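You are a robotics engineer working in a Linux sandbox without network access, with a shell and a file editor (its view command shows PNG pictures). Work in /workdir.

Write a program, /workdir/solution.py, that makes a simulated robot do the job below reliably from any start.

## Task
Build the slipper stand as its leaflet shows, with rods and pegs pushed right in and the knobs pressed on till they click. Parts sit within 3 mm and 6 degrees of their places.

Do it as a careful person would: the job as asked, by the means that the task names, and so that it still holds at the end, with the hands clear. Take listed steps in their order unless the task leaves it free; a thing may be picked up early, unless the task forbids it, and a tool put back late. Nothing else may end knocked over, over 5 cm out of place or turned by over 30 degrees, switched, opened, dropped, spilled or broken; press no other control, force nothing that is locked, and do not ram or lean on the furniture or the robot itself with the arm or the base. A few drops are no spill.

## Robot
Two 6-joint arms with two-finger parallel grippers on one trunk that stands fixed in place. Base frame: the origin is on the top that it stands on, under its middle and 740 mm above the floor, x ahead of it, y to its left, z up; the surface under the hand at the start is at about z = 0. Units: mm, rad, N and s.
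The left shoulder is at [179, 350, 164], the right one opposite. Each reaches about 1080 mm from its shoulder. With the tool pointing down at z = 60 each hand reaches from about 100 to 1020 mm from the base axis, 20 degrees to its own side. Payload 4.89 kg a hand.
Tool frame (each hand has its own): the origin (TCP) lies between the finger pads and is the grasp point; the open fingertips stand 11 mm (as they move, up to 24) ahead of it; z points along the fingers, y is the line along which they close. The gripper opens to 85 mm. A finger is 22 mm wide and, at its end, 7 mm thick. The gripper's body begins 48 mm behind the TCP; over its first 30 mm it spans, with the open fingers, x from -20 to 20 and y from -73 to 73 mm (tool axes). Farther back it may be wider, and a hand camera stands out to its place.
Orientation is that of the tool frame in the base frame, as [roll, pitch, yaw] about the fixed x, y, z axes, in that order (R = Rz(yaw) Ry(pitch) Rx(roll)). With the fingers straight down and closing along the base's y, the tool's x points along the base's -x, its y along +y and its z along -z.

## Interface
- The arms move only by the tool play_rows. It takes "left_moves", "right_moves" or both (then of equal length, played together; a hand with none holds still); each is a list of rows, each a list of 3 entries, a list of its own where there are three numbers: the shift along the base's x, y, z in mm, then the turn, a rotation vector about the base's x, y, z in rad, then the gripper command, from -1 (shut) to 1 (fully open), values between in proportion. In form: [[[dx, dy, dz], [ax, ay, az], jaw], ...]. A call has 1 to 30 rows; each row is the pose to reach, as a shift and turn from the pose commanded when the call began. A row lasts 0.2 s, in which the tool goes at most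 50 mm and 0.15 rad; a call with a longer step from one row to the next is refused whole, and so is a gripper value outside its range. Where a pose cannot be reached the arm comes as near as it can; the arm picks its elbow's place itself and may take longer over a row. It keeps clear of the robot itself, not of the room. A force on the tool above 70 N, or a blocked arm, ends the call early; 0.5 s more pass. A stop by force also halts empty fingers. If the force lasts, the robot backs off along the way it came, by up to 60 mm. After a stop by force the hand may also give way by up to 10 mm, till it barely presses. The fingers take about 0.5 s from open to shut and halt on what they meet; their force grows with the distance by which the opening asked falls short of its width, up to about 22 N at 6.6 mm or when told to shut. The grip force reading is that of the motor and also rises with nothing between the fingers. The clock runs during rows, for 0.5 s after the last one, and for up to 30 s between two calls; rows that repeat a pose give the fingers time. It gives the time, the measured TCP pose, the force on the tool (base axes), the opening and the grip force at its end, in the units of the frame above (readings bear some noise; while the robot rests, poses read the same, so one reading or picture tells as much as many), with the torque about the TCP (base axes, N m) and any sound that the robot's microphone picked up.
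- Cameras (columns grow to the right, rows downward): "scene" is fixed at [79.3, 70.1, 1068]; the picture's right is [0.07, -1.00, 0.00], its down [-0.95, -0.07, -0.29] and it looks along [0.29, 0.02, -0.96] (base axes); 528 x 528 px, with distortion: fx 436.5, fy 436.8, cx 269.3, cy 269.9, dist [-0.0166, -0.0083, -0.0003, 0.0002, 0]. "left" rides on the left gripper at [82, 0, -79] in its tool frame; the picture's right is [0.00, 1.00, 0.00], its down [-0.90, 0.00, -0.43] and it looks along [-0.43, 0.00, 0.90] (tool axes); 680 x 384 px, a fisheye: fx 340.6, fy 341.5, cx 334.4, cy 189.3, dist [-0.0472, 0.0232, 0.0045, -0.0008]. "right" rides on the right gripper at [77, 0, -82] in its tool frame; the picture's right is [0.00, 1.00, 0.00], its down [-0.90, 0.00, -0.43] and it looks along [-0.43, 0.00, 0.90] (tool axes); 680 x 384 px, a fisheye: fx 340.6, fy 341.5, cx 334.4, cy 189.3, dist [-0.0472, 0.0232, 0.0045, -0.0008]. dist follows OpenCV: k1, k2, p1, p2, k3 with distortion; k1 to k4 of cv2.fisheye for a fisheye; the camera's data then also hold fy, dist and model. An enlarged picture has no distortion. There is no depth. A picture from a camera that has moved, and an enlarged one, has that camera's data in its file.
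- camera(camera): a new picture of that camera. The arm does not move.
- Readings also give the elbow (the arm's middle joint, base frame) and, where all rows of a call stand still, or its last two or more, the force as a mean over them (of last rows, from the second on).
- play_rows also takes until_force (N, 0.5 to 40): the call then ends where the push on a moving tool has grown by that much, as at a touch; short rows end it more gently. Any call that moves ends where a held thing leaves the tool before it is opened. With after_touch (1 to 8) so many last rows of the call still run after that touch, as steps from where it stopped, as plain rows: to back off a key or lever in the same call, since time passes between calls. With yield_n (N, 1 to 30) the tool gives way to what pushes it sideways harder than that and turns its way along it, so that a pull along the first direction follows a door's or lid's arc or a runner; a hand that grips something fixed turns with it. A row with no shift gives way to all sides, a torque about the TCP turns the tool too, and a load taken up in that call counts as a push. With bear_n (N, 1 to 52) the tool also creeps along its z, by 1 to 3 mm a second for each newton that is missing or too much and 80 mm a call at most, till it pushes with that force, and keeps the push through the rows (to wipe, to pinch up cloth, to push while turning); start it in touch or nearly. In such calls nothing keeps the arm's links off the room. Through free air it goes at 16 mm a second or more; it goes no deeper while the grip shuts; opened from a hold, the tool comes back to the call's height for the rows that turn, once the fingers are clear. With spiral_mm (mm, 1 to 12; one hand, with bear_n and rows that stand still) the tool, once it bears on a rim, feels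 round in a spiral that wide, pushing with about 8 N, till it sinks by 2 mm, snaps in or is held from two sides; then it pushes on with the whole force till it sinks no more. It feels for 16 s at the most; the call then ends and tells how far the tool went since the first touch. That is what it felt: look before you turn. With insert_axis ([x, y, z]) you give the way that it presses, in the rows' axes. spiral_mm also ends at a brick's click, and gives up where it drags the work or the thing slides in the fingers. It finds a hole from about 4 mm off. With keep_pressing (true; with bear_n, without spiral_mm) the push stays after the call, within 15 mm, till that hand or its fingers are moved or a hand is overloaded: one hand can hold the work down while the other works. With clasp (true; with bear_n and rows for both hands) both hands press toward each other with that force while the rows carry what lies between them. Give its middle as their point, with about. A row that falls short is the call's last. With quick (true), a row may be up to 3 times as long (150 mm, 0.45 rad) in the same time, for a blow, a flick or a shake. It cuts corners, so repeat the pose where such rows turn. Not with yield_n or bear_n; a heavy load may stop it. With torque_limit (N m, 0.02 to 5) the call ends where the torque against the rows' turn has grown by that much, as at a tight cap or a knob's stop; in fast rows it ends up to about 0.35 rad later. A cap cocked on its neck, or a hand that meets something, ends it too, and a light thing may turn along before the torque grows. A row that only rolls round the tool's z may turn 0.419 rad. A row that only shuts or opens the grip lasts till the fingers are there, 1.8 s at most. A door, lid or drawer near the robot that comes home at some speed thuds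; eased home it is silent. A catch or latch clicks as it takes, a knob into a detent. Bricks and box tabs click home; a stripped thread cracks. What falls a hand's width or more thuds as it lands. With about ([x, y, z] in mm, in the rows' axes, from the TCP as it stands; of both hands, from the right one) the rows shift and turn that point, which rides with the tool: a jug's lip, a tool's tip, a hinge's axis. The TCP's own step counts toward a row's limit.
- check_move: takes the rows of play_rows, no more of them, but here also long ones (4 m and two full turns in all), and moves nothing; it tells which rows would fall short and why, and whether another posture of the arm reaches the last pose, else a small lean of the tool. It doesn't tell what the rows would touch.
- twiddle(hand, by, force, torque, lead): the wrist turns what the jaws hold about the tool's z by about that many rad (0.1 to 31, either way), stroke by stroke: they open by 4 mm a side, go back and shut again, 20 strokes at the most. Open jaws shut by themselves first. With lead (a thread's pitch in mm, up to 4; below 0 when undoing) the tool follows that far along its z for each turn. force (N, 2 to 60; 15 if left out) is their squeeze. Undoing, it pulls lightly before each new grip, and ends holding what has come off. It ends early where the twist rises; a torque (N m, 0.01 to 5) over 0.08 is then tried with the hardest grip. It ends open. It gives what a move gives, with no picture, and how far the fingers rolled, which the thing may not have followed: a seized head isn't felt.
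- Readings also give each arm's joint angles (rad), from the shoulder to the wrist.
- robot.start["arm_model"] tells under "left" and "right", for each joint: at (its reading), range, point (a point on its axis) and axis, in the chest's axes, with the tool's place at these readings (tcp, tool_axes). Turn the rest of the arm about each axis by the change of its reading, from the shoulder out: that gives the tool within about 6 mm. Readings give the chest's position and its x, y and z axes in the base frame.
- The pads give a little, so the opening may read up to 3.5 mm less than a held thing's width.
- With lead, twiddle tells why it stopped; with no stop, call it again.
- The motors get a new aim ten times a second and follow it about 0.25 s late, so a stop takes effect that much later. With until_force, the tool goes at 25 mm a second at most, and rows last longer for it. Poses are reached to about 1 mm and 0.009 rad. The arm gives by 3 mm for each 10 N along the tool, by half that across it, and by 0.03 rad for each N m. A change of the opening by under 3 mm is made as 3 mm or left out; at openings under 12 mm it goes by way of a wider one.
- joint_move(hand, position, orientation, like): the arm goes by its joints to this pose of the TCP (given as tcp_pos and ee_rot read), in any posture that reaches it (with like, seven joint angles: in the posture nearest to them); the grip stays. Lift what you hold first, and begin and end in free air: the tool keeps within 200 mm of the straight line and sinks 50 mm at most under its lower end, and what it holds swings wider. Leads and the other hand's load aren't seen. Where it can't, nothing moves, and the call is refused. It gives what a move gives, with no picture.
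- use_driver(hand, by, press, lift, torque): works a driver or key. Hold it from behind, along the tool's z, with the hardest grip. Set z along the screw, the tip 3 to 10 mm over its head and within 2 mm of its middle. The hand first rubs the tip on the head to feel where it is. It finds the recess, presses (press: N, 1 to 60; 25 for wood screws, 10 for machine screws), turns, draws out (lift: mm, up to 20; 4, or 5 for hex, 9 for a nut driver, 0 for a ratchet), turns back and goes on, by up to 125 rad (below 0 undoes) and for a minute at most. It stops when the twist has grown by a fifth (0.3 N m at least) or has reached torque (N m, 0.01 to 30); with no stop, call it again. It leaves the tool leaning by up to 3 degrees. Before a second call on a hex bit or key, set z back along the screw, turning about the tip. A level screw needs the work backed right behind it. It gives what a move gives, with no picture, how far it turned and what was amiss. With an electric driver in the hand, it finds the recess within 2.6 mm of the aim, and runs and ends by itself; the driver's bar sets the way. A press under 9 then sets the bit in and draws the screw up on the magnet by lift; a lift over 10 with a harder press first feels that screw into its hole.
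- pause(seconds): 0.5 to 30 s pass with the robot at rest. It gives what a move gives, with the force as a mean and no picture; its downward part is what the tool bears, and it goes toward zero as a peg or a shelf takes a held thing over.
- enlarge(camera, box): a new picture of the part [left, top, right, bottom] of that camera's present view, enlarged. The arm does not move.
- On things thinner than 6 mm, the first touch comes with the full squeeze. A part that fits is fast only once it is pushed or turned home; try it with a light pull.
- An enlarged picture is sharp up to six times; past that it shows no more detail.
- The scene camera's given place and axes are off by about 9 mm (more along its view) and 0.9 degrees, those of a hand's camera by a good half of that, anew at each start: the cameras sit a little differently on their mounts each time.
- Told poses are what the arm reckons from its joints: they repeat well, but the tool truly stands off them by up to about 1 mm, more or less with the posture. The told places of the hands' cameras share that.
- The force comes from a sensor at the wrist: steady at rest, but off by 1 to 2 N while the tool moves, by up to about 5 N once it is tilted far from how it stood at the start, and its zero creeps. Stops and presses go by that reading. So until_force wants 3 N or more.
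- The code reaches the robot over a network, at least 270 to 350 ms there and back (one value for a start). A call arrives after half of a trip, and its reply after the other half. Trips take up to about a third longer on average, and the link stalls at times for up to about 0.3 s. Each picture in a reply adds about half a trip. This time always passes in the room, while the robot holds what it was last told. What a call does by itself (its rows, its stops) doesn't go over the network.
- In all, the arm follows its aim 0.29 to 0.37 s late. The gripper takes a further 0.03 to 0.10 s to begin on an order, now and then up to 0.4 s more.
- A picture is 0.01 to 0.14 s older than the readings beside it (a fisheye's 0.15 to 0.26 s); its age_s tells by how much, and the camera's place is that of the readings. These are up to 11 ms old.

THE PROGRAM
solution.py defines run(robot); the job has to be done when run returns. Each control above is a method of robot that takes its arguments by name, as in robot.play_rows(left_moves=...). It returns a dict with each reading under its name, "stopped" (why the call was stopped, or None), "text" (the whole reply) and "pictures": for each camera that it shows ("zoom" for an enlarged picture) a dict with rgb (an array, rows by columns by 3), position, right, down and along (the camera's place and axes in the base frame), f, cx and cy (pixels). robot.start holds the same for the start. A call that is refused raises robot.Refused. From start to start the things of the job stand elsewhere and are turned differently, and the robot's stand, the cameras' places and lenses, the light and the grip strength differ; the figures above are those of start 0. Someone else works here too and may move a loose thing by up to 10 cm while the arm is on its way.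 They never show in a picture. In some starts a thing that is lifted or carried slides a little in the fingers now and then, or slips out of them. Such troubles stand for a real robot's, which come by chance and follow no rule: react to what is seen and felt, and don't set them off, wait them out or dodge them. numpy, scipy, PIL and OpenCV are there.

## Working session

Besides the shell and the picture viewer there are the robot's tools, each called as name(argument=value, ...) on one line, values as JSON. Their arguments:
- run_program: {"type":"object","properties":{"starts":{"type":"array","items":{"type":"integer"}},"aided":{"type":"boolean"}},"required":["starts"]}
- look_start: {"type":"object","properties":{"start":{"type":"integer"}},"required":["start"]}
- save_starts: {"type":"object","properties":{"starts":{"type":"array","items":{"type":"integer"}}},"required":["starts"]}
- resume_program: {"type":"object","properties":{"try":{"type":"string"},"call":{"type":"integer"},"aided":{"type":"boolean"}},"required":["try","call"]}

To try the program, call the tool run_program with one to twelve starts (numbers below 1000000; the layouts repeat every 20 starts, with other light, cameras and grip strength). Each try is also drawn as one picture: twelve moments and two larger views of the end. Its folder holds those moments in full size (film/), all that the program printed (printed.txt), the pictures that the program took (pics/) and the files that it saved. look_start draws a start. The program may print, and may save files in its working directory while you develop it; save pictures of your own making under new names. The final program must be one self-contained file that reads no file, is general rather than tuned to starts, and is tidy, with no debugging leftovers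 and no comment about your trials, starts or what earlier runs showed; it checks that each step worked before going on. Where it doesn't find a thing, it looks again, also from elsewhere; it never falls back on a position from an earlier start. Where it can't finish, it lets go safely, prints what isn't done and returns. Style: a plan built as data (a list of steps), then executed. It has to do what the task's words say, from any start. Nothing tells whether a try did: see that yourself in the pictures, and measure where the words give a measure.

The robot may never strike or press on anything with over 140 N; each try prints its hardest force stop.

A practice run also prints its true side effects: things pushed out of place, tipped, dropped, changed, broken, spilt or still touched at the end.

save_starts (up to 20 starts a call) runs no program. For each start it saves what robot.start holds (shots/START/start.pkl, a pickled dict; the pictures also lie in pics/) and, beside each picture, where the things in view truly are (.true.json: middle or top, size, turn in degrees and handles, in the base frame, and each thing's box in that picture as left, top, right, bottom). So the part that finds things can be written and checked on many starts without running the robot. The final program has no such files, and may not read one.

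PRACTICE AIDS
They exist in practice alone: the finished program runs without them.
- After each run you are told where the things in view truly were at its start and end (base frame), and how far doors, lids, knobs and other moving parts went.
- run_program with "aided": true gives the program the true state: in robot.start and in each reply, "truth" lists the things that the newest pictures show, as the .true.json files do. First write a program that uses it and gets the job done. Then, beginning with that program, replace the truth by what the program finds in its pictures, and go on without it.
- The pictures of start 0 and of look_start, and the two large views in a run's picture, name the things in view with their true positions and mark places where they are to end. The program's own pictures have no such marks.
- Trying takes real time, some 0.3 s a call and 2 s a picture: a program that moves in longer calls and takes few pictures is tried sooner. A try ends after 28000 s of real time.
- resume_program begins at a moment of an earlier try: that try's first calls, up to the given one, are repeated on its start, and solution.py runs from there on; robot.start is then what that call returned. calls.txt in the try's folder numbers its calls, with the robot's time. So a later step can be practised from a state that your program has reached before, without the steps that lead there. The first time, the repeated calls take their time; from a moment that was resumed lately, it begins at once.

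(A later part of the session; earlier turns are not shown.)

run_program(starts=[117,114])

```text
start 117: the program ran to its end; ended at 359 s after 211 calls; force stops 0; side effects: none; picture: runs/048_start117/film.png
truly, at the start (base frame, mm): slipper stand base middle [272.0, -2.0, 12.0], turned 12.0 degrees; heel plate middle [409.0, 257.0, 20.0], turned -86.0 degrees; cross rail middle [427.0, -313.0, 20.0], turned -86.0 degrees; slipper sign middle [493.0, -248.0, 22.0], turned -86.0 degrees; side board middle [391.0, 428.0, 86.0], turned -86.0 degrees; brass rod middle [317.0, -323.0, 22.0], turned 4.0 degrees; locking peg middle [285.0, 228.0, 22.0], turned -175.0 degrees; side board middle [396.0, 369.0, 86.0], turned -86.0 degrees; brass rod middle [362.0, -320.0, 22.0], turned 4.0 degrees; locking peg middle [503.0, -388.0, 22.0], turned -168.0 degrees; rod knob middle [275.0, 391.0, 22.0], turned 4.0 degrees; rod knob middle [280.0, 321.0, 22.0], turned 4.0 degrees; slipper stand leaflet middle [608.0, 16.0, 133.0], turned -86.0 degrees; rod tray middle [409.0, -314.0, 10.0], turned -86.0 degrees; board tray middle [364.0, 314.0, 11.0], turned -86.0 degrees
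truly, at the end (base frame, mm): slipper stand base middle [403.0, 1.0, 12.0], turned -87.0 degrees; heel plate middle [404.0, 0.0, 33.0], turned -87.0 degrees; cross rail middle [427.0, -313.0, 20.0], turned -86.0 degrees; slipper sign middle [493.0, -248.0, 22.0], turned -86.0 degrees; side board middle [399.0, 82.0, 88.0], turned -87.0 degrees; brass rod middle [317.0, -323.0, 22.0], turned 4.0 degrees; locking peg middle [286.0, 228.0, 22.0], turned -176.0 degrees; side board middle [408.0, -80.0, 88.0], turned -87.0 degrees; brass rod middle [458.0, 1.0, 115.0], turned 3.0 degrees; locking peg middle [503.0, -388.0, 22.0], turned -176.0 degrees; rod knob middle [275.0, 391.0, 22.0], turned 4.0 degrees; rod knob middle [280.0, 321.0, 22.0], turned 5.0 degrees; board tray middle [364.0, 314.0, 11.0], turned -86.0 degrees; slipper stand leaflet middle [608.0, 16.0, 133.0], turned -86.0 degrees; rod tray middle [409.0, -314.0, 10.0], turned -86.0 degrees
  #203 r n2  [463.7, -103.1, 189.0] F [0.9, 0.3, -0.9] M [-0.04, 0.15, 0.0] w 32.3 
   #204 l n18  [379.8, 328.7, 329.8] F [0.0, -0.9, 0.8] M [0.12, -0.01, 0.01] w 85.3 
   #205 r n3  [464.8, -139.4, 157.6] F [0.4, 0.1, -0.6] M [-0.01, 0.06, 0.03] w 0.0 
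   #206 r n5 {'until_force': 5} [464.5, -139.2, 132.5] F [0.4, 0.5, 0.1] M [-0.04, 0.08, 0.04] w 0.0 
   #207 r n10 {'until_force': 4} [463.0, -111.5, 132.2] F [0.7, -0.1, -0.2] M [-0.01, 0.12, 0.01] w 0.0 
prop (115.9 53.8 132.2|y0.1 p0.1 r-180.0)
   #208 r n3  [463.4, -121.2, 202.9] F [0.6, 0.7, -0.8] M [-0.1, 0.11, -0.01] w 0.0 
settle False [-0.29  0.43  0.27]
   #210 r n15  [359.3, -0.8, 303.2] F [0.9, -0.9, -1.4] M [0.12, 0.1, 0.01] w 85.3 
   fit120 BASE~ (402.9 1.8 -0.3|y-87.2 p0.0 r-0.0) 0.97
   fit121 ROD~ (457.2 2.3 115.9|y-87.1 p-0.1 r-0.0) 0.89
is back rod (0.2 0.3 -0.1|y0.1 p-0.1 r-0.0) 0.89 True
STATE 4 after call 211
                                                                                                                                                                                                                                                                                                                                                                                                                                                                                                                                                                                                                                                                                                                                                                                                                                                                                                                                                                                                                                                                                                                                                                                                                                                                                                                                                                                                                                                                                                                                                                                                                                                                
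[]

start 114: the program ran to its end; ended at 418 s after 268 calls; force stops 0; side effects: none; picture: runs/048_start114/film.png
truly, at the start (base frame, mm): slipper stand base middle [186.0, -14.0, 12.0], turned -102.0 degrees; heel plate middle [313.0, 254.0, 20.0], turned -90.0 degrees; cross rail middle [319.0, -295.0, 19.0], turned 90.0 degrees; slipper sign middle [361.0, -256.0, 22.0], turned -90.0 degrees; side board middle [307.0, 427.0, 86.0], turned -90.0 degrees; brass rod middle [180.0, -318.0, 22.0], turned 0.0 degrees; locking peg middle [188.0, 234.0, 22.0], turned -179.0 degrees; side board middle [307.0, 366.0, 86.0], turned -90.0 degrees; brass rod middle [225.0, -318.0, 22.0], turned 0.0 degrees; locking peg middle [361.0, -396.0, 22.0], turned -172.0 degrees; rod knob middle [188.0, 397.0, 22.0], turned 0.0 degrees; rod knob middle [188.0, 327.0, 22.0], turned 0.0 degrees; slipper stand leaflet middle [495.0, 0.0, 133.0], turned -90.0 degrees; rod tray middle [273.0, -316.0, 10.0], turned -90.0 degrees; blue plug middle [471.0, -697.0, 8.0], turned -90.0 degrees
truly, at the end (base frame, mm): slipper stand base middle [286.0, 3.0, 12.0], turned -81.0 degrees; heel plate middle [287.0, 4.0, 33.0], turned -81.0 degrees; cross rail middle [319.0, -294.0, 19.0], turned 90.0 degrees; slipper sign middle [361.0, -256.0, 22.0], turned -90.0 degrees; side board middle [272.0, 82.0, 88.0], turned -81.0 degrees; brass rod middle [339.0, 5.0, 115.0], turned 9.0 degrees; locking peg middle [188.0, 234.0, 22.0], turned -180.0 degrees; side board middle [299.0, -77.0, 88.0], turned -81.0 degrees; brass rod middle [225.0, -318.0, 22.0], turned 0.0 degrees; locking peg middle [361.0, -396.0, 22.0], turned -178.0 degrees; rod knob middle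 [188.0, 397.0, 22.0], turned 0.0 degrees; rod knob middle [188.0, 327.0, 22.0], turned 0.0 degrees; slipper stand leaflet middle [495.0, 0.0, 133.0], turned -90.0 degrees; board tray middle [272.0, 315.0, 11.0], turned -90.0 degrees; rod tray middle [273.0, -316.0, 10.0], turned -90.0 degrees
1 l n19  [380.2, 328.8, 330.2] F [-0.4, -0.4, -1.0] M [0.07, -0.07, 0.0] w 85.2 
   #262 r n3  [361.9, -131.0, 157.6] F [0.5, 0.0, 0.6] M [0.01, 0.09, -0.01] w 0.0 
   #263 r n5 {'until_force': 5} [362.1, -130.8, 132.9] F [0.5, 0.1, 0.5] M [-0.01, 0.1, 0.0] w 0.0 
   #264 r n10 {'until_force': 4} [357.4, -103.3, 132.9] F [0.4, -0.6, -0.2] M [0.04, 0.05, 0.01] w 0.0 
prop (116.2 54.0 132.9|y0.0 p0.2 r-180.0)
   #265 r n3  [358.6, -113.1, 203.0] F [0.2, 0.0, -0.5] M [-0.01, 0.03, -0.01] w 0.0 
settle False [-0.42 -0.14  0.37]
   #267 r n15  [241.3, -4.9, 302.8] F [0.7, -0.1, -0.3] M [0.03, 0.14, -0.01] w 85.2 
   fit108 BASE~ (285.3 2.7 -0.4|y-80.7 p-0.0 r-0.0) 0.98
   fit109 ROD~ (338.3 9.9 115.1|y-80.7 p-0.0 r0.0) 0.85
   fit110 ROD (338.9 5.6 115.2|y-80.7 p-0.2 r0.0) 0.87
is back rod (-0.6 -0.5 -0.9|y0.0 p-0.0 r0.0) 0.85 True
STATE 4 after call 268
                                                                                                                                                                                                                                                                                                                                                                                                                                                                                                                                                                                                                                                                                                                                                                                                                                                                                                                                                                                                                                                                                                                                                                                                                                                                                           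                                                                                                                                                                                                                                                                                                                                                                     
['1:heel plate is not where it was']
```

```bash
cd /workdir && ls && wc -l src/*.py
```

```text
__pycache__
build.sh
cal0.pkl
dbg.py
dev.py
ed.py
ends.py
final.sh
final_042.py
g.sh
lib0.py
mk.sh
mont.py
pics
refit.py
runs
s.sh
shots
solution.py
src
src_v1
src_v2
src_v3
src_v4
src_v5
src_v6
start0
t1.py
t10.py
t11.py
t12.py
t13.py
t2.py
t3.py
t4.py
t5.py
t6.py
t7.py
t8.py
t9.py
v.py
x1.py
x2.py
x3.py
x4.py
x5.py
x6.py
x7.py
x8.py
x9.py
x_survey.py
   64 src/a_geom.py
   82 src/b_shape.py
  154 src/c_fit.py
  162 src/d_parts.py
  214 src/e_hand.py
  908 src/f_job.py
   10 src/g_run.py
 1594 total
```

```bash
cd /workdir && cat src/e_hand.py
```

```text
# ---------------------------------------------------------------- the hands

FINGERS_DOWN = np.diag([-1.0, 1.0, -1.0, 1.0])
CAMERA_AT = np.array([77.0, 0.0, -81.0])
CAMERA_PITCH = 25.5
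FULL_OPEN = 85.0


class Trouble(Exception):
    """Something did not go as planned."""


class Moved(Trouble):
    """The stand is no longer where it was."""


def tool(x=0.0, y=0.0, z=0.0, yaw=0.0, tilt=0.0, roll=0.0):
    """A tool frame with the fingers down and the camera looking toward `yaw`."""
    return frame(x, y, z, yaw, tilt, roll) @ FINGERS_DOWN


def tool_yaw(T):
    return heading(frame(yaw=-90) @ T[:, [1, 0, 2, 3]])


def fingertip(width):
    """How far the fingertips stand ahead of the TCP at this opening."""
    return 57.15 * np.sqrt(1 - (width / 114.3 - 0.087) ** 2) - 33.3


def gripper_shape(width):
    shape, tip = Shape().solid((-40, -75, -200), (22, 75, -46)), fingertip(width)
    for side in (-1, 1):
        inner, outer = sorted([side * (width / 2 - 0.5), side * (width / 2 + 15)])
        shape.solid((-12, inner, -48), (12, outer, tip + 1.5))
        inner, outer = sorted([side * max(width / 2 - 8, 4), side * 75])
        shape.solid((-20, inner, -48), (20, outer, tip - 36))
    return shape


HULL = np.array([point for x, y, z in (((-20, 20), (-73, -25, 25, 73), (-48, -78)),
                                       ((-40, 40), (-45, 0, 45), (-90, -150)),
                                       ((60, 100), (-25, 25), (-55, -100))) for point in itertools.product(x, y, z)])


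class Hand:
    """One arm. Its frames are in the world: what the arm tells, with its calibrated errors removed."""

    def __init__(self, robot, side):
        self.robot, self.side = robot, side
        self.sign = 1 if side == "left" else -1
        self.axis = np.array(robot.start["arm_model"][side]["point"][0][:2])
        self.mount_error, self.shift_error, self.lean_error = np.eye(4), np.zeros(3), np.zeros(3)
        self.snapped = False
        self.read(robot.start)
        self.aim, self.aim_known, self.opening = self.told, True, FULL_OPEN
        self.lens = View(robot.start["pictures"][side])
        self.mount = inv(self.told) @ self.lens.pose
        self.load = self.hold = self.taken_at = None
        self.idle = self.force

    def read(self, reply):
        def own(name):
            return np.array(reply[f"{self.side}_{name}"], float)
        self.told = frame(*own("tcp_pos"), *np.degrees(own("ee_rot")[::-1]))
        self.force, self.torque = own("contact_force"), own("ft_torque")
        self.width, self.joints = float(own("gripper_width")), own("joint angles")
        self.snapped |= any("snap" in line for line in reply.get("text", "").splitlines() if "heard" in line)

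    def to_world(self, told):
        T = shifted(told, self.shift_error)
        T[:3, :3] = Rotation.from_rotvec(self.lean_error).as_matrix() @ T[:3, :3]
        return T

    def to_told(self, world):
        T = shifted(world, -self.shift_error)
        T[:3, :3] = Rotation.from_rotvec(-self.lean_error).as_matrix() @ T[:3, :3]
        return T

    @property
    def pose(self):
        return self.to_world(self.told)

    @property
    def goal(self):
        return self.to_world(self.aim)

    @property
    def holds(self):
        """Whether the fingers are as far apart as the part that they took is wide."""
        return abs(self.width - self.hold.width) < 3

    def wrist_turn(self, pose):
        """Where the last joint stands at this pose, in degrees, counted the way that yaw is."""
        x, y = pose[:2, 3] - 142 * pose[:2, 2] - self.axis
        pan = np.arctan2(y, x) + self.sign * np.arcsin(min(1.0, 133 / np.hypot(x, y)))
        return wrap(tool_yaw(pose) - np.degrees(pan))

    def line(self, start, end, step=45.0):
        """Frames along a straight move that turns the way in which the wrist has room."""
        turn = wrap(tool_yaw(end) - tool_yaw(start))
        turn += 360 * round((self.wrist_turn(end) - self.wrist_turn(start) - turn) / 360)
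        rest = Rotation.from_matrix((inv(start) @ frame(yaw=-turn) @ end)[:3, :3]).as_rotvec()
        shift = end[:3, 3] - start[:3, 3]
        count = int(max(1, np.ceil(norm(shift) / step), np.ceil((abs(np.radians(turn)) + norm(rest)) / 0.14)))
        path = []
        for k in np.arange(1, count + 1) / count:
            T = frame(yaw=k * turn) @ start @ twist(np.r_[0, 0, 0, k * rest])
            T[:3, 3] = start[:3, 3] + k * shift
            path.append(T)
        return path

    def rows(self, path):
        jaw = float(np.clip(2 * self.opening / FULL_OPEN - 1, -1, 1))
        told = [self.to_told(T) for T in path]
        return [[(T[:3, 3] - self.aim[:3, 3]).tolist(),
                 Rotation.from_matrix(T[:3, :3] @ self.aim[:3, :3].T).as_rotvec().tolist(), jaw] for T in told]

    def play(self, path, **options):
        """Run along the frames. Returns why the hand stopped short, or None."""
        for first in range(0, len(path), 20):
            part, start = path[first:first + 20], self.aim
            reply = self.robot.play_rows(**{f"{self.side}_moves": self.rows(part)}, **options)
            self.read(reply)
            self.aim = self.to_told(part[-1])
            short = reply["stopped"] or ("out of reach" if "out of reach" in reply["text"] else None)
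            self.aim_known &= not short and "bear_n" not in options
            if short and "until_force" in options:
                way = unit(self.aim[:3, 3] - start[:3, 3])
                self.aim = shifted(self.aim, way * (way @ (self.told[:3, 3] - self.aim[:3, 3])))
            elif short or "bear_n" in options:
                self.aim = self.told
            if short:
                return short
        return None

    def settle(self):
        """After a stop the commanded pose is in doubt. A move by the joints, on the spot, sets it anew."""
        if not self.aim_known or norm((self.told - self.aim)[:3, 3]) > 2:
            log("settle", self.aim_known, (self.told - self.aim)[:3, 3])
            self.aim, self.aim_known = self.told, True
            self.read(self.robot.joint_move(
                hand=self.side, position=self.aim[:3, 3].tolist(), like=self.joints.tolist(),
                orientation=Rotation.from_matrix(self.aim[:3, :3]).as_euler("xyz").tolist()))

    def move(self, *goals, step=45.0, **options):
        """Go by straight lines on which nothing is expected to be in the way."""
        path = [self.goal]
        for goal in goals:
            path += self.line(path[-1], goal, step)
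        short = self.play(path[1:], **options)
        if short:
            raise Trouble(f"the {self.side} hand was stopped: {short}")

    def feel(self, shift, force, step=3.0):
        """Move by `shift` until the push has grown by `force`. Returns whether it met something."""
        return bool(self.play(self.line(self.goal, shifted(self.goal, shift), step), until_force=force))

    def turn_to(self, goal, point, axis):
        """Take up a frame exactly. The arm ignores small turns, so it first rolls a little about an axis."""
        about = frame(*apply(goal, point))
        self.move(about @ twist(np.r_[0, 0, 0, 0.026 * axis]) @ inv(about) @ goal, goal)

    def placing(self, pose, rolls):
        """The tool's frame that has the held part at this pose; a part that rolls, with the fingers upright."""
        down = inv(self.load)[:3, 2]
        return pose @ frame(roll=-np.degrees(np.arctan2(down[1], -down[2])) * rolls) @ inv(self.load)

    def nearer(self, goal, by):
        """A frame moved toward the arm's own axis."""
        return shifted(goal, np.r_[by * unit(self.axis - goal[:2, 3]), 0])

    def home_in(self, goal, point):
        """Without turning, bring a point of the tool's frame to where the goal would have it."""
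        return self.feel(apply(goal, point) - apply(self.pose, point), 5, 5)

    def set_opening(self, opening):
        self.opening = opening
        self.play([self.goal] * 3)

    def rest(self, seconds=0.5):
        self.read(self.robot.pause(seconds=seconds))

    def reaches(self, *goals):
        path = [self.goal]
        for goal in goals:
            path += self.line(path[-1], goal, 400)
        return "every row is in reach" in self.robot.check_move(
            **{f"{self.side}_moves": self.rows(path[1:][::-1][::len(path) // 30 + 1][::-1])})["text"]

    def camera_at(self, told):
        return self.to_world(told) @ self.mount @ self.mount_error

    def snap(self, points):
        """An enlarged picture of the part of the camera's view that holds these points."""
        self.lens.pose = self.camera_at(self.told)
        uv, size = self.lens.project(points), np.array(self.lens.rgb.shape[1::-1])
        low, high = (uv.min(0) - 8).clip(0, size - 40), (uv.max(0) + 8).clip(40, size)
        box = [int(v) for v in np.r_[low, np.maximum(high, low + 40)]]
        view = View(self.robot.enlarge(camera=self.side, box=box)["pictures"]["zoom"])
        self.told = view.tcp = view.pose @ inv(self.mount)
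        view.pose = self.camera_at(self.told)
        view.blockers.append((gripper_shape(self.width), self.pose))
        return view


def vantage(target, distance, yaw, tilt=0.0, above=10.0):
    """The tool frame from which the camera sees a point `above` degrees above its axis."""
    T = tool(yaw=yaw, tilt=tilt)
    angle = np.radians(CAMERA_PITCH - above)
    sight = CAMERA_AT + distance * np.array([-np.sin(angle), 0, np.cos(angle)])
    return shifted(T, np.array(target, float) - T[:3, :3] @ sight)
```

```bash
cd /workdir && sed -n 1,420p src/f_job.py
```

```text
# ---------------------------------------------------------------- the job

LEFT, RIGHT, DOWN = (-1, 0, 0), (1, 0, 0), (0, 0, -1)
SAFE_Z = 260.0
LOW_REACH = 235.0     # how near its own axis an arm holds the fingers straight down
HIGH_REACH = 690.0    # how far from it an arm holds the camera high over the table


def square(centre, half):
    return np.array(centre, float) + [(i * half, j * half, 0) for i in (-1, 1) for j in (-1, 1)]


def border(pose, half_x, half_y):
    """Points round a level rectangle."""
    return apply(pose, Shape(10).rim(0, half_x, half_y, 0).points)


def box_of(shape, pose, margin=8.0):
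    """Corners of a box round a thing."""
    low, high = shape.corners.min(0) - margin, shape.corners.max(0) + margin
    return apply(pose, list(itertools.product(*zip(low, high))))


def near(a, b, distance, turn):
    return norm((a - b)[:2, 3]) < distance and abs(wrap(heading(a) - heading(b))) < turn


def level(pose):
    """A part's pose without a pitch or a roll that is too slight to matter."""
    yaw, pitch, roll = Rotation.from_matrix(pose[:3, :3]).as_euler("ZYX", degrees=True)
    return frame(*pose[:3, 3], yaw, pitch * (abs(pitch) > 2), roll * (abs(roll) > 4))


@dataclass(frozen=True)
class Hold:
    """How a kind of part is gripped from above."""
    spots: tuple      # where along it, the best first
    tips: float       # height of the fingertips in its frame
    width: float
    opening: float
    yaws: tuple       # 180 has the camera on its +x side; at 90 the fingers take it by its ends

    def frames(self, leans):
        """The tool's frames in the part's frame, the most upright first."""
        return [frame(roll=lean) @ tool(x, 0, self.tips + fingertip(self.width), yaw)
                for lean in leans for x in self.spots for yaw in self.yaws]


HOLDS = {
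    "heel plate": Hold((0,), 9, 10, 40, (180,)),
    "side board": Hold((0,), 114, 26, 50, (180,)),
    "rod": Hold((96,), -10.5, 19, 32, (180,)),
    "knob": Hold((-3,), -8.5, 22, 36, (0,)),
    "cross rail": Hold((0, 36, -36), 1, 44, 58, (180,)),
    "peg": Hold((6.5,), -9, 15, 27, (180,)),
    "sign": Hold((0,), 17, 4, 24, (180,))}
RELAY_HOLDS = {
    "rod": [Hold((20, -15, -48, -88), -6.5, 10, 24, (180, 0))],
    "knob": [Hold((0,), -9, 25, 40, (90, -90)), Hold((0,), -6, 22, 34, (0, 180))],
    "peg": [Hold((12, 27), -5.5, 15, 27, (180, 0)), Hold((-12, -27), -3.5, 8, 20, (180, 0))]}
LEANS = (0, 8, -8, 14, -14, 20, -20, 28, -28, 36, -36, 44, -44)


@dataclass(frozen=True, eq=False)
class Step:
    title: str
    action: Callable
    kind: str = None
    side: str = "right"
    seat: np.ndarray = None    # where the part ends, in the stand's frame
    way: tuple = DOWN          # along which it goes in
    gates: tuple = ()          # how far it is from its seat where it enters an opening
    short: float = 0.0         # how far from its seat the fingers let go of it
    tip: tuple = (0, 0, 0)     # the point of the part that goes in first


class Job:
    def __init__(self, robot):
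        self.robot = robot
        self.hands = {side: Hand(robot, side) for side in ("left", "right")}
        self.left, self.right = self.hands.values()
        self.cast, self.trays = {}, {}
        self.bay = self.stand = self.site = None
        self.obstacles, self.mounted, self.left_at, self.failed_grips = [], [], [], []

    # ------------------------------------------------------------ getting about

    def travel(self, hand, goal, height=SAFE_Z):
        """Up, across and down."""
        hand.settle()
        here = hand.goal
        z = max(height, min(here[2, 3], goal[2, 3]))
        hand.move(*[shifted(T, UP * (z - T[2, 3])) for T in (here, goal) if T[2, 3] < z - 1], goal)

    def park(self, hand):
        y = self.trays[hand.side][1, 3] if hand.side in self.trays else hand.sign * 380
        goal = tool(380, hand.sign * max(abs(y), 330), 330)
        if hand.sign * (hand.goal[1, 3] - goal[1, 3]) < -30 or self.stand is None:
            self.travel(hand, goal, 330)

    def other(self, hand):
        return self.right if hand is self.left else self.left

    # ------------------------------------------------------------ finding things

    def snap(self, hand, points):
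        view = hand.snap(points)
        view.blockers += [(KINDS[s.kind].shape, self.stand @ s.seat) for s in self.mounted]
        return view

    def overview(self, hand, x, y):
        over = (x, y)
        if self.bay is not None:
            over = np.clip(over, (220, self.trays["right"][1, 3]), (self.bay[0, 3] + 30, self.trays["left"][1, 3]))
        goal = vantage((*over, 0), 520, 0, 14, 13)
        self.travel(hand, hand.nearer(goal, max(0, norm(goal[:2, 3] - hand.axis) - HIGH_REACH)), 330)
        view = hand.snap(square((x, y, 0), 195))
        self.cast.setdefault(hand.side, colour_cast(view))
        return view

    def survey(self):
        for hand in self.hands.values():
            self.park(hand)
        for hand in self.hands.values():
            centre = np.array([350, 55 + 315 * hand.sign])
            view = self.overview(hand, *centre)
            score, tray = spot(KINDS["tray"], view, centre, 200, self.cast[hand.side])[0]
            if score < 0.4:
                raise Trouble("a tray is not to be seen")
            self.trays[hand.side] = tray @ frame(yaw=180 * (tray[1, 0] > 0))
            self.obstacles.append(border(tray, 148, 125))
            self.obstacles += [border(T, 100, 22) for s, T in
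                               spot(KINDS["cross rail"], view, tray[:2, 3], 200, self.cast[hand.side]) if s > 0.55]
            self.park(hand)
        left, right = self.trays.values()
        self.bay = frame(*(left[:2, 3] + right[:2, 3]) / 2, 0, (heading(left) + heading(right)) / 2)

    def find_base(self):
        """Look for the base between the trays, and then farther round."""
        for x, y in ((0, -60), (0, -170), (-130, -120), (130, -120), (0, 20)):
            centre = apply(self.bay, (x, y, 0))[:2]
            score, pose = spot(KINDS["base"], self.overview(self.right, *centre), centre, 200, self.cast["right"])[0]
            if score > 0.5:
                return pose
        raise Trouble("the base is not to be seen")

    def calibrate(self, hand):
        """Learn where the hand's camera sits and how its arm errs, from views of the base."""
        sightings = []
        for yaw, dx, dy in ((-85, 80, 0), (-85, -60, 0), (0, 0, 0), (85, -60, 0), (85, 80, 0)):
            hand.move(vantage(self.stand[:3, 3] + (dx, dy, BASE_TOP), 300, yaw))
            view = hand.snap(box_of(BASE, self.stand, 16))
            _, rough = spot(KINDS["base"], view, self.stand[:2, 3], 40, self.cast[hand.side])[0]
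            rough = rough @ frame(yaw=180 * round(wrap(heading(self.stand) - heading(rough)) / 180))
            guesses = [shifted(rough, unit(rough[:3, 3] - view.eye) * far) for far in (-7, 7)]
            pose, share = best_fit(BASE, guesses, [view], (2, 2, 4, 0.6, 0.6, 1))
            if share < 0.7:
                raise Trouble("the base is not to be seen")
            edges = Edges(view, BASE, pose, 3)
            sightings.append((view, edges, *edges.nearest(0.7)))

        def misses(p):
            hand.mount_error, hand.lean_error = twist(p[:6]), np.r_[p[6:8], 0]
            base, out = frame(p[8], p[9], 0, p[10]), [p[6:8] * 200]
            for view, edges, offset, weight in sightings:
                expected = apply(view.pose @ inv(hand.camera_at(view.tcp)) @ base, edges.points)
                out.append(np.sqrt(weight) * (((expected - edges.world) * edges.across).sum(1) - offset))
            return np.concatenate(out)

        hand.shift_error = np.zeros(3)
        solution = least_squares(misses, np.r_[np.zeros(8), self.stand[:2, 3], heading(self.stand)],
                                 loss="soft_l1", f_scale=0.2, x_scale="jac")
        misses(solution.x)
        log("cal", hand.side, solution.x[:3], np.degrees(solution.x[3:8]), solution.x[8:], np.sqrt(np.mean(solution.fun ** 2)))
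        return frame(*solution.x[8:10], 0, solution.x[10])

    def label_shows(self, hand, pose):
        """Whether the long side at -y of this pose bears the brass label."""
        hand.move(vantage(apply(pose, (0, -20, BASE_TOP)), 290, heading(pose) + 90, -15))
        view = hand.snap(box_of(BASE, pose))
        x, z = np.meshgrid(np.linspace(-28, 28, 29), np.linspace(8, 16, 5))
        (a, b, _), (a_side, b_side, _) = (
            tint(view.sample(view.rgb, view.project(apply(pose, np.dstack([along, 0 * x - 75, z])))))
            for along in (x, x / 2 + 75))
        log("label", np.median(b - a) - np.median(b_side - a_side))
        return np.median(b - a) - np.median(b_side - a_side) > 0.22

    def sight_stand(self, hand, spread=3.0, view=None):
        """Look at the base and bring its pose up to date."""
        view = view or self.snap(hand, box_of(BASE, self.stand))
        pose, share = follow(BASE, self.stand, [view], (spread, spread, 0.3, 0.03, 0.03, spread / 2))
        if share < 0.6:
            raise Moved("the base is not where it was")
        self.stand = self.site = frame(*pose[:2, 3], 0, heading(pose))

    def find_stand(self, hand):
        """Find the stand again after it has been moved."""
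        self.park(self.other(hand))
        view = self.overview(hand, *self.stand[:2, 3])
        found = spot(KINDS["base"], view, self.stand[:2, 3], 130, self.cast[hand.side])[:2]
        found = [T @ frame(yaw=180 * round(wrap(heading(self.stand) - heading(T)) / 180)) for _, T in found]
        pose, _ = best_fit(BASE, found + [self.stand], [view], (4, 4, 0.3, 0.03, 0.03, 3))
        log("stand", pp(pose))
        self.stand = frame(*pose[:2, 3], 0, heading(pose))
        self.inspect(hand, [])

    # ------------------------------------------------------------ step 1: the base

    def base_place(self):
        """Between the trays; turned a little where the front rod would else set out too near the right arm's foot."""
        places = [self.bay @ frame(0, 15, 0, turn) for turn in range(0, 11, 2)]
        return max(places, key=lambda T: min(LOW_REACH, norm(apply(T, (316, -ROD_Y, 0))[:2] - self.right.axis)))

    def base_route(self, place):
        """Poses through which the base slides to its place: to the freest spot, round, and on."""
        things = np.vstack(self.obstacles + [border(self.bay @ frame(0, 225), 220, 100), border(frame(), 60, 60)])
        turn = wrap(heading(place) - heading(self.stand))

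        def route(pivot):
            a, b = self.stand[:2, 3], place[:2, 3]
            return ([frame(*(a + k * (pivot - a)), 0, heading(self.stand)) for k in np.linspace(0.2, 1, 5)]
                    + [frame(*pivot, 0, heading(self.stand) + k * turn) for k in np.linspace(0, 1, 25)]
                    + [frame(*(pivot + k * (b - pivot)), 0, heading(place)) for k in np.linspace(0.2, 1, 5)])

        def room(pivot):
            gaps = [norm((abs(apply(inv(T), things)[:, :2]) - (105, 75)).clip(0), axis=1).min() for T in route(pivot)]
            gaps = np.minimum(gaps, 25)
            return gaps[4:].min() + 0.1 * gaps.mean() - 0.01 * norm(pivot - place[:2, 3])

        pivot = max((apply(self.bay, (x, y, 0))[:2] for x in range(-40, 41, 10) for y in range(-120, 21, 10)), key=room)
        log("pivot", pivot, room(pivot), turn)
        shares = np.linspace(0, 1, int(abs(turn) / 20) + 2)
        return [frame(*pivot, 0, heading(self.stand) + k * turn) for k in shares] + [place]

    def place_base(self, step):
        if self.bay is None:
            self.survey()
        self.stand = self.find_base()
        self.stand = self.calibrate(self.right)
        self.stand = self.stand @ frame(yaw=180 * (self.stand[1, 0] > 0))
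        self.stand = self.stand @ frame(yaw=180 * (not self.label_shows(self.right, self.stand)))
        place = self.base_place()
        for _ in range(4):
            if near(self.stand, place, 12, 4):
                break
            self.slide_base(self.right, place)
        if not near(self.stand, place, 30, 12):
            raise Trouble("the base is not in its place")
        if not self.label_shows(self.right, self.stand):
            raise Trouble("the label is not in front")
        self.park(self.right)
        self.travel(self.left, vantage(apply(self.stand, (0, 0, BASE_TOP)), 300, -85))
        seen = self.calibrate(self.left)
        self.left.shift_error = self.stand[:3, 3] - seen[:3, 3]

    def drag(self, hand, goal):
        """Move with something that rubs on the table and may catch now and then."""
        for _ in range(4):
            caught = hand.play(hand.line(hand.goal, goal, 12), until_force=25)
            hand.settle()
            if not caught:
                return
        raise Trouble("the base does not slide")

    def base_grip(self, hand, route):
        """A pinch on the wall between a slot and the base's end, and as much of the route as the arm then follows."""
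        for count in range(len(route), 0, -1):
            poses, options = [self.stand] + route[:count], []
            for end, yaw in itertools.product((1, -1), (90, -90)):
                grip = tool(end * 96.3, 0, BASE_TOP - 5 + fingertip(17.5), yaw)
                turns = np.array([hand.wrist_turn(T @ grip) for T in poses])
                if abs(np.diff(turns)).max() < 90 and abs(turns).max() < 165:
                    nearest = min(norm((T @ grip)[:2, 3]) for T in poses)
                    options.append((min(nearest, 250) - 0.3 * abs(turns).max(), grip))
            for _, grip in sorted(options, key=lambda option: -option[0]):
                if hand.reaches(shifted(self.stand @ grip, 60 * UP), *[T @ grip for T in poses]):
                    log("basegrip", count, len(route), pp(grip))
                    return grip, route[:count]
        raise Trouble("no grip on the base is in reach")

    def slide_base(self, hand, place):
        """Slide the base toward its place. It twists in the pinch, so it is watched on the way."""
        grip, route = self.base_grip(hand, self.base_route(place))
        hand.opening = 22
        for height in (130, 14):
            hand.move(shifted(self.stand @ grip, height * UP))
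            self.sight_stand(hand)
        hand.move(shifted(self.stand @ grip, 10 * UP))
        if hand.feel(-10 * UP, 6) and hand.pose[2, 3] > grip[2, 3] + 2:
            raise Trouble("the finger missed the base's slot")
        hand.set_opening(0)
        if abs(hand.width - 16.5) > 4:
            raise Trouble("the base is not between the fingers")
        held = grip
        for T in route + route[-1:] * 4:
            self.drag(hand, T @ held)
            view = hand.snap(box_of(BASE, T, 20))
            guesses = [hand.pose @ frame(yaw=lag) @ inv(grip) for lag in range(-16, 17, 8)]
            pose, _ = best_fit(BASE, guesses, [view], (1.5, 3, 0.3, 0.03, 0.03, 2))
            self.stand = frame(*pose[:2, 3], 0, heading(pose))
            held = inv(self.stand) @ hand.goal
            log("slid", pp(self.stand), "for", pp(T), "held", pp(held))
            if T is route[-1] and near(self.stand, T, 7, 2):
                break
        hand.move(self.stand @ grip)
        hand.set_opening(23)
        hand.move(shifted(hand.goal, 60 * UP))
        hand.opening = FULL_OPEN
        hand.move(vantage(apply(self.stand, (0, 0, BASE_TOP)), 300, heading(self.stand) + 90))
        self.sight_stand(hand, 8)

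    # ------------------------------------------------------------ fetching a part

    def has_room(self, goal):
        """Whether the gripper's body and camera keep off the table and the stand at this frame of the tool."""
        x, y, z = apply(inv(self.stand) @ goal, HULL).T
        top = 172 if any(step.kind == "side board" for step in self.mounted) else 50
        return (z > np.where((abs(x) < 115) & (abs(y) < 75), top, 22)).all()

    def grip_for(self, hand, kind, pose, holds):
        """A hold that the arm reaches, with its most upright frame; or None. What has failed comes last."""
        def failures(choice):
            goal = pose @ choice[1]
            return sum(norm((goal - T)[:3, 3]) < 12 and abs(goal[:2, 1] @ T[:2, 1]) > 0.5 for T in self.failed_grips)

        choices = [(hold, grip) for hold in holds for grip in hold.frames(LEANS if kind.round else (0,))]
        for hold, grip in sorted(choices, key=failures):
            goal = level(pose) @ grip
            nearer = hand.nearer(goal, 6)
            if self.has_room(goal) and hand.reaches(nearer @ frame(z=-150), nearer, shifted(nearer, 45 * UP)):
                log("grip", pp(grip), round(norm(goal[:2, 3] - hand.axis)))
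                return hold, grip
        return None

    def locate(self, hand, kind, rough, eye):
        """The true pose of a part that was spotted from `eye`, at whatever height it lies; or None."""
        views, middle = [], rough[:3, 3] + UP * (kind.level - kind.rest)
        tilt = min(np.clip((420 - middle[0]) / 9, 5, 24), (160 + self.bay[0, 3] - middle[0]) / 8)
        about = frame(*middle, roll=16 * hand.sign * (kind.shape is BOARD))
        for yaw, more in ((0, -8), (-25 * hand.sign, 9)):
            self.travel(hand, about @ vantage((0, 0, 0), 320, yaw, tilt + more, 13), 200)
            views.append(self.snap(hand, box_of(kind.shape, rough, 25)))
        guesses = [(rough, (4, 4, 1.5, 0.3, 0.3, 4))]
        if kind.lying is not None:
            ray = (middle - eye) / (middle - eye)[2]
            slant = frame(pitch=800 / np.ptp(kind.shape.corners[:, 0])) if kind.round else frame(roll=18)
            for turn, top in itertools.product((frame(), slant, inv(slant)), (TRAY_FLOOR, 0, 13, BASE_TOP)):
                guess = shifted(rough, ray * (top + kind.lying - rough[2, 3])) @ turn
                guesses.append((guess, (4, 4, 3, 0.3 if kind.round else 4, 3, 4)))
        best, best_share = None, 0.38
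        for guess, spread in guesses:
            pose, _ = fit(kind.shape, guess, views, spread)
            share = min(fit(kind.shape, pose, [view], (1, 1, 0.3, 0.3, 1, 0.5), nearby=True)[1] for view in views)
            if share > best_share + 0.06 and coloured(kind, views[0], pose, self.cast[hand.side]):
                best, best_share = pose, share
            if best_share > 0.65:
                break
        return best

    def places(self, hand):
        """Where to look for a part: where it was last let go, in its tray, and all over this side of the table."""
        tray = self.trays[hand.side][:2, 3]
        return self.left_at + [tray, tray] + [apply(self.bay, (-hand.sign * x, y, 0))[:2] for x, y in (
            (100, -120), (400, 100), (400, -150), (-200, -100))]

    def find(self, hand, kind, places):
        """The pose of a loose part of this kind, or None."""
        for centre in places:
            view = self.overview(hand, *centre)
            found = spot(kind, view, centre, 200, self.cast[hand.side])
            log("found", kind.name, [(round(s, 2), pp(T)) for s, T in found if s > 0.3])
            found = [(score < found[0][0] - 0.15, hand.sign * T[1, 3], T)
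                     for score, T in found if score > 0.45 and self.within_bounds(T)]
            for _, _, rough in sorted(found, key=lambda f: f[:2]):
                rough = rough @ frame(yaw=180 * (kind.period == 180 and rough[1, 0] > 0))
                pose = self.locate(hand, kind, rough, view.eye)
                if pose is not None:
                    return pose
        return None

    def within_bounds(self, pose):
        """Whether this is a place for a loose part: off the leaflet, the walls and the parts that are mounted."""
        x, y, _ = apply(inv(self.bay), pose[:3, 3])
        x_stand, y_stand, _ = apply(inv(self.stand), pose[:3, 3])
        on_stand = abs(x_stand) < 120 and abs(y_stand) < 75 and len(self.mounted) > 1
        return abs(x) < 580 and -260 < y < (135 if abs(x) < 260 else 225) and not on_stand

    def take(self, hand, kind, pose, choice):
        """Grip a part and lift it. It is looked at again on the way, since it may have been moved."""
        if choice is None:
            raise Trouble(f"there is no grip on the {kind.name}")
        (hold, grip), pose = choice, level(pose)
        hand.opening = hold.opening
        hand.move(pose @ grip @ frame(z=-150), pose @ grip @ frame(z=-45))
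        hand.settle()
        seen, share = fit(kind.shape, pose, [hand.snap(box_of(kind.shape, pose, 15))], (2, 2, 0.3, 0.3, 0.5, 1.5))
        if share < 0.45:
            raise Trouble(f"the {kind.name} is not where it was")
        pose = level(seen)
        self.failed_grips.append(pose @ grip)
        hand.move(pose @ grip @ frame(z=-30))
        if hand.feel(30 * (pose @ grip)[:3, 2], 5, 5):
            log("touched early", untwist(inv(pose @ grip) @ hand.pose))
            if norm((hand.pose - pose @ grip)[:3, 3]) > min(8, -hold.tips if kind.round else 8):
                raise Trouble(f"the fingers do not get round the {kind.name}")
            hand.move(hand.goal @ frame(z=fingertip(hold.opening) - fingertip(hold.width) - 1.5))
        if fit(kind.shape, seen, [hand.snap(box_of(kind.shape, seen))], (1, 1, 0.3, 0.3, 0.5, 0.5))[1] < 0.35:
            raise Trouble(f"the {kind.name} is not where it was")
        hand.set_opening(0)
        log("width", hand.width, "force", hand.force)
        if abs(hand.width - hold.width) > 2.5:
            hand.set_opening(hold.opening)
            raise Trouble(f"the fingers did not close on the {kind.name} alone")
        self.failed_grips = []
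        hand.taken_at, hand.hold, hand.load = hand.goal, hold, inv(grip)
        hand.load[[0, 2], 3] = (inv(hand.pose) @ pose)[[0, 2], 3]
        hand.move(shifted(hand.goal, 40 * UP), step=10)
        hand.rest()
        log("width", hand.width, "force", hand.force, hand.torque, "load", pp(hand.load))
        if not hand.holds:
```

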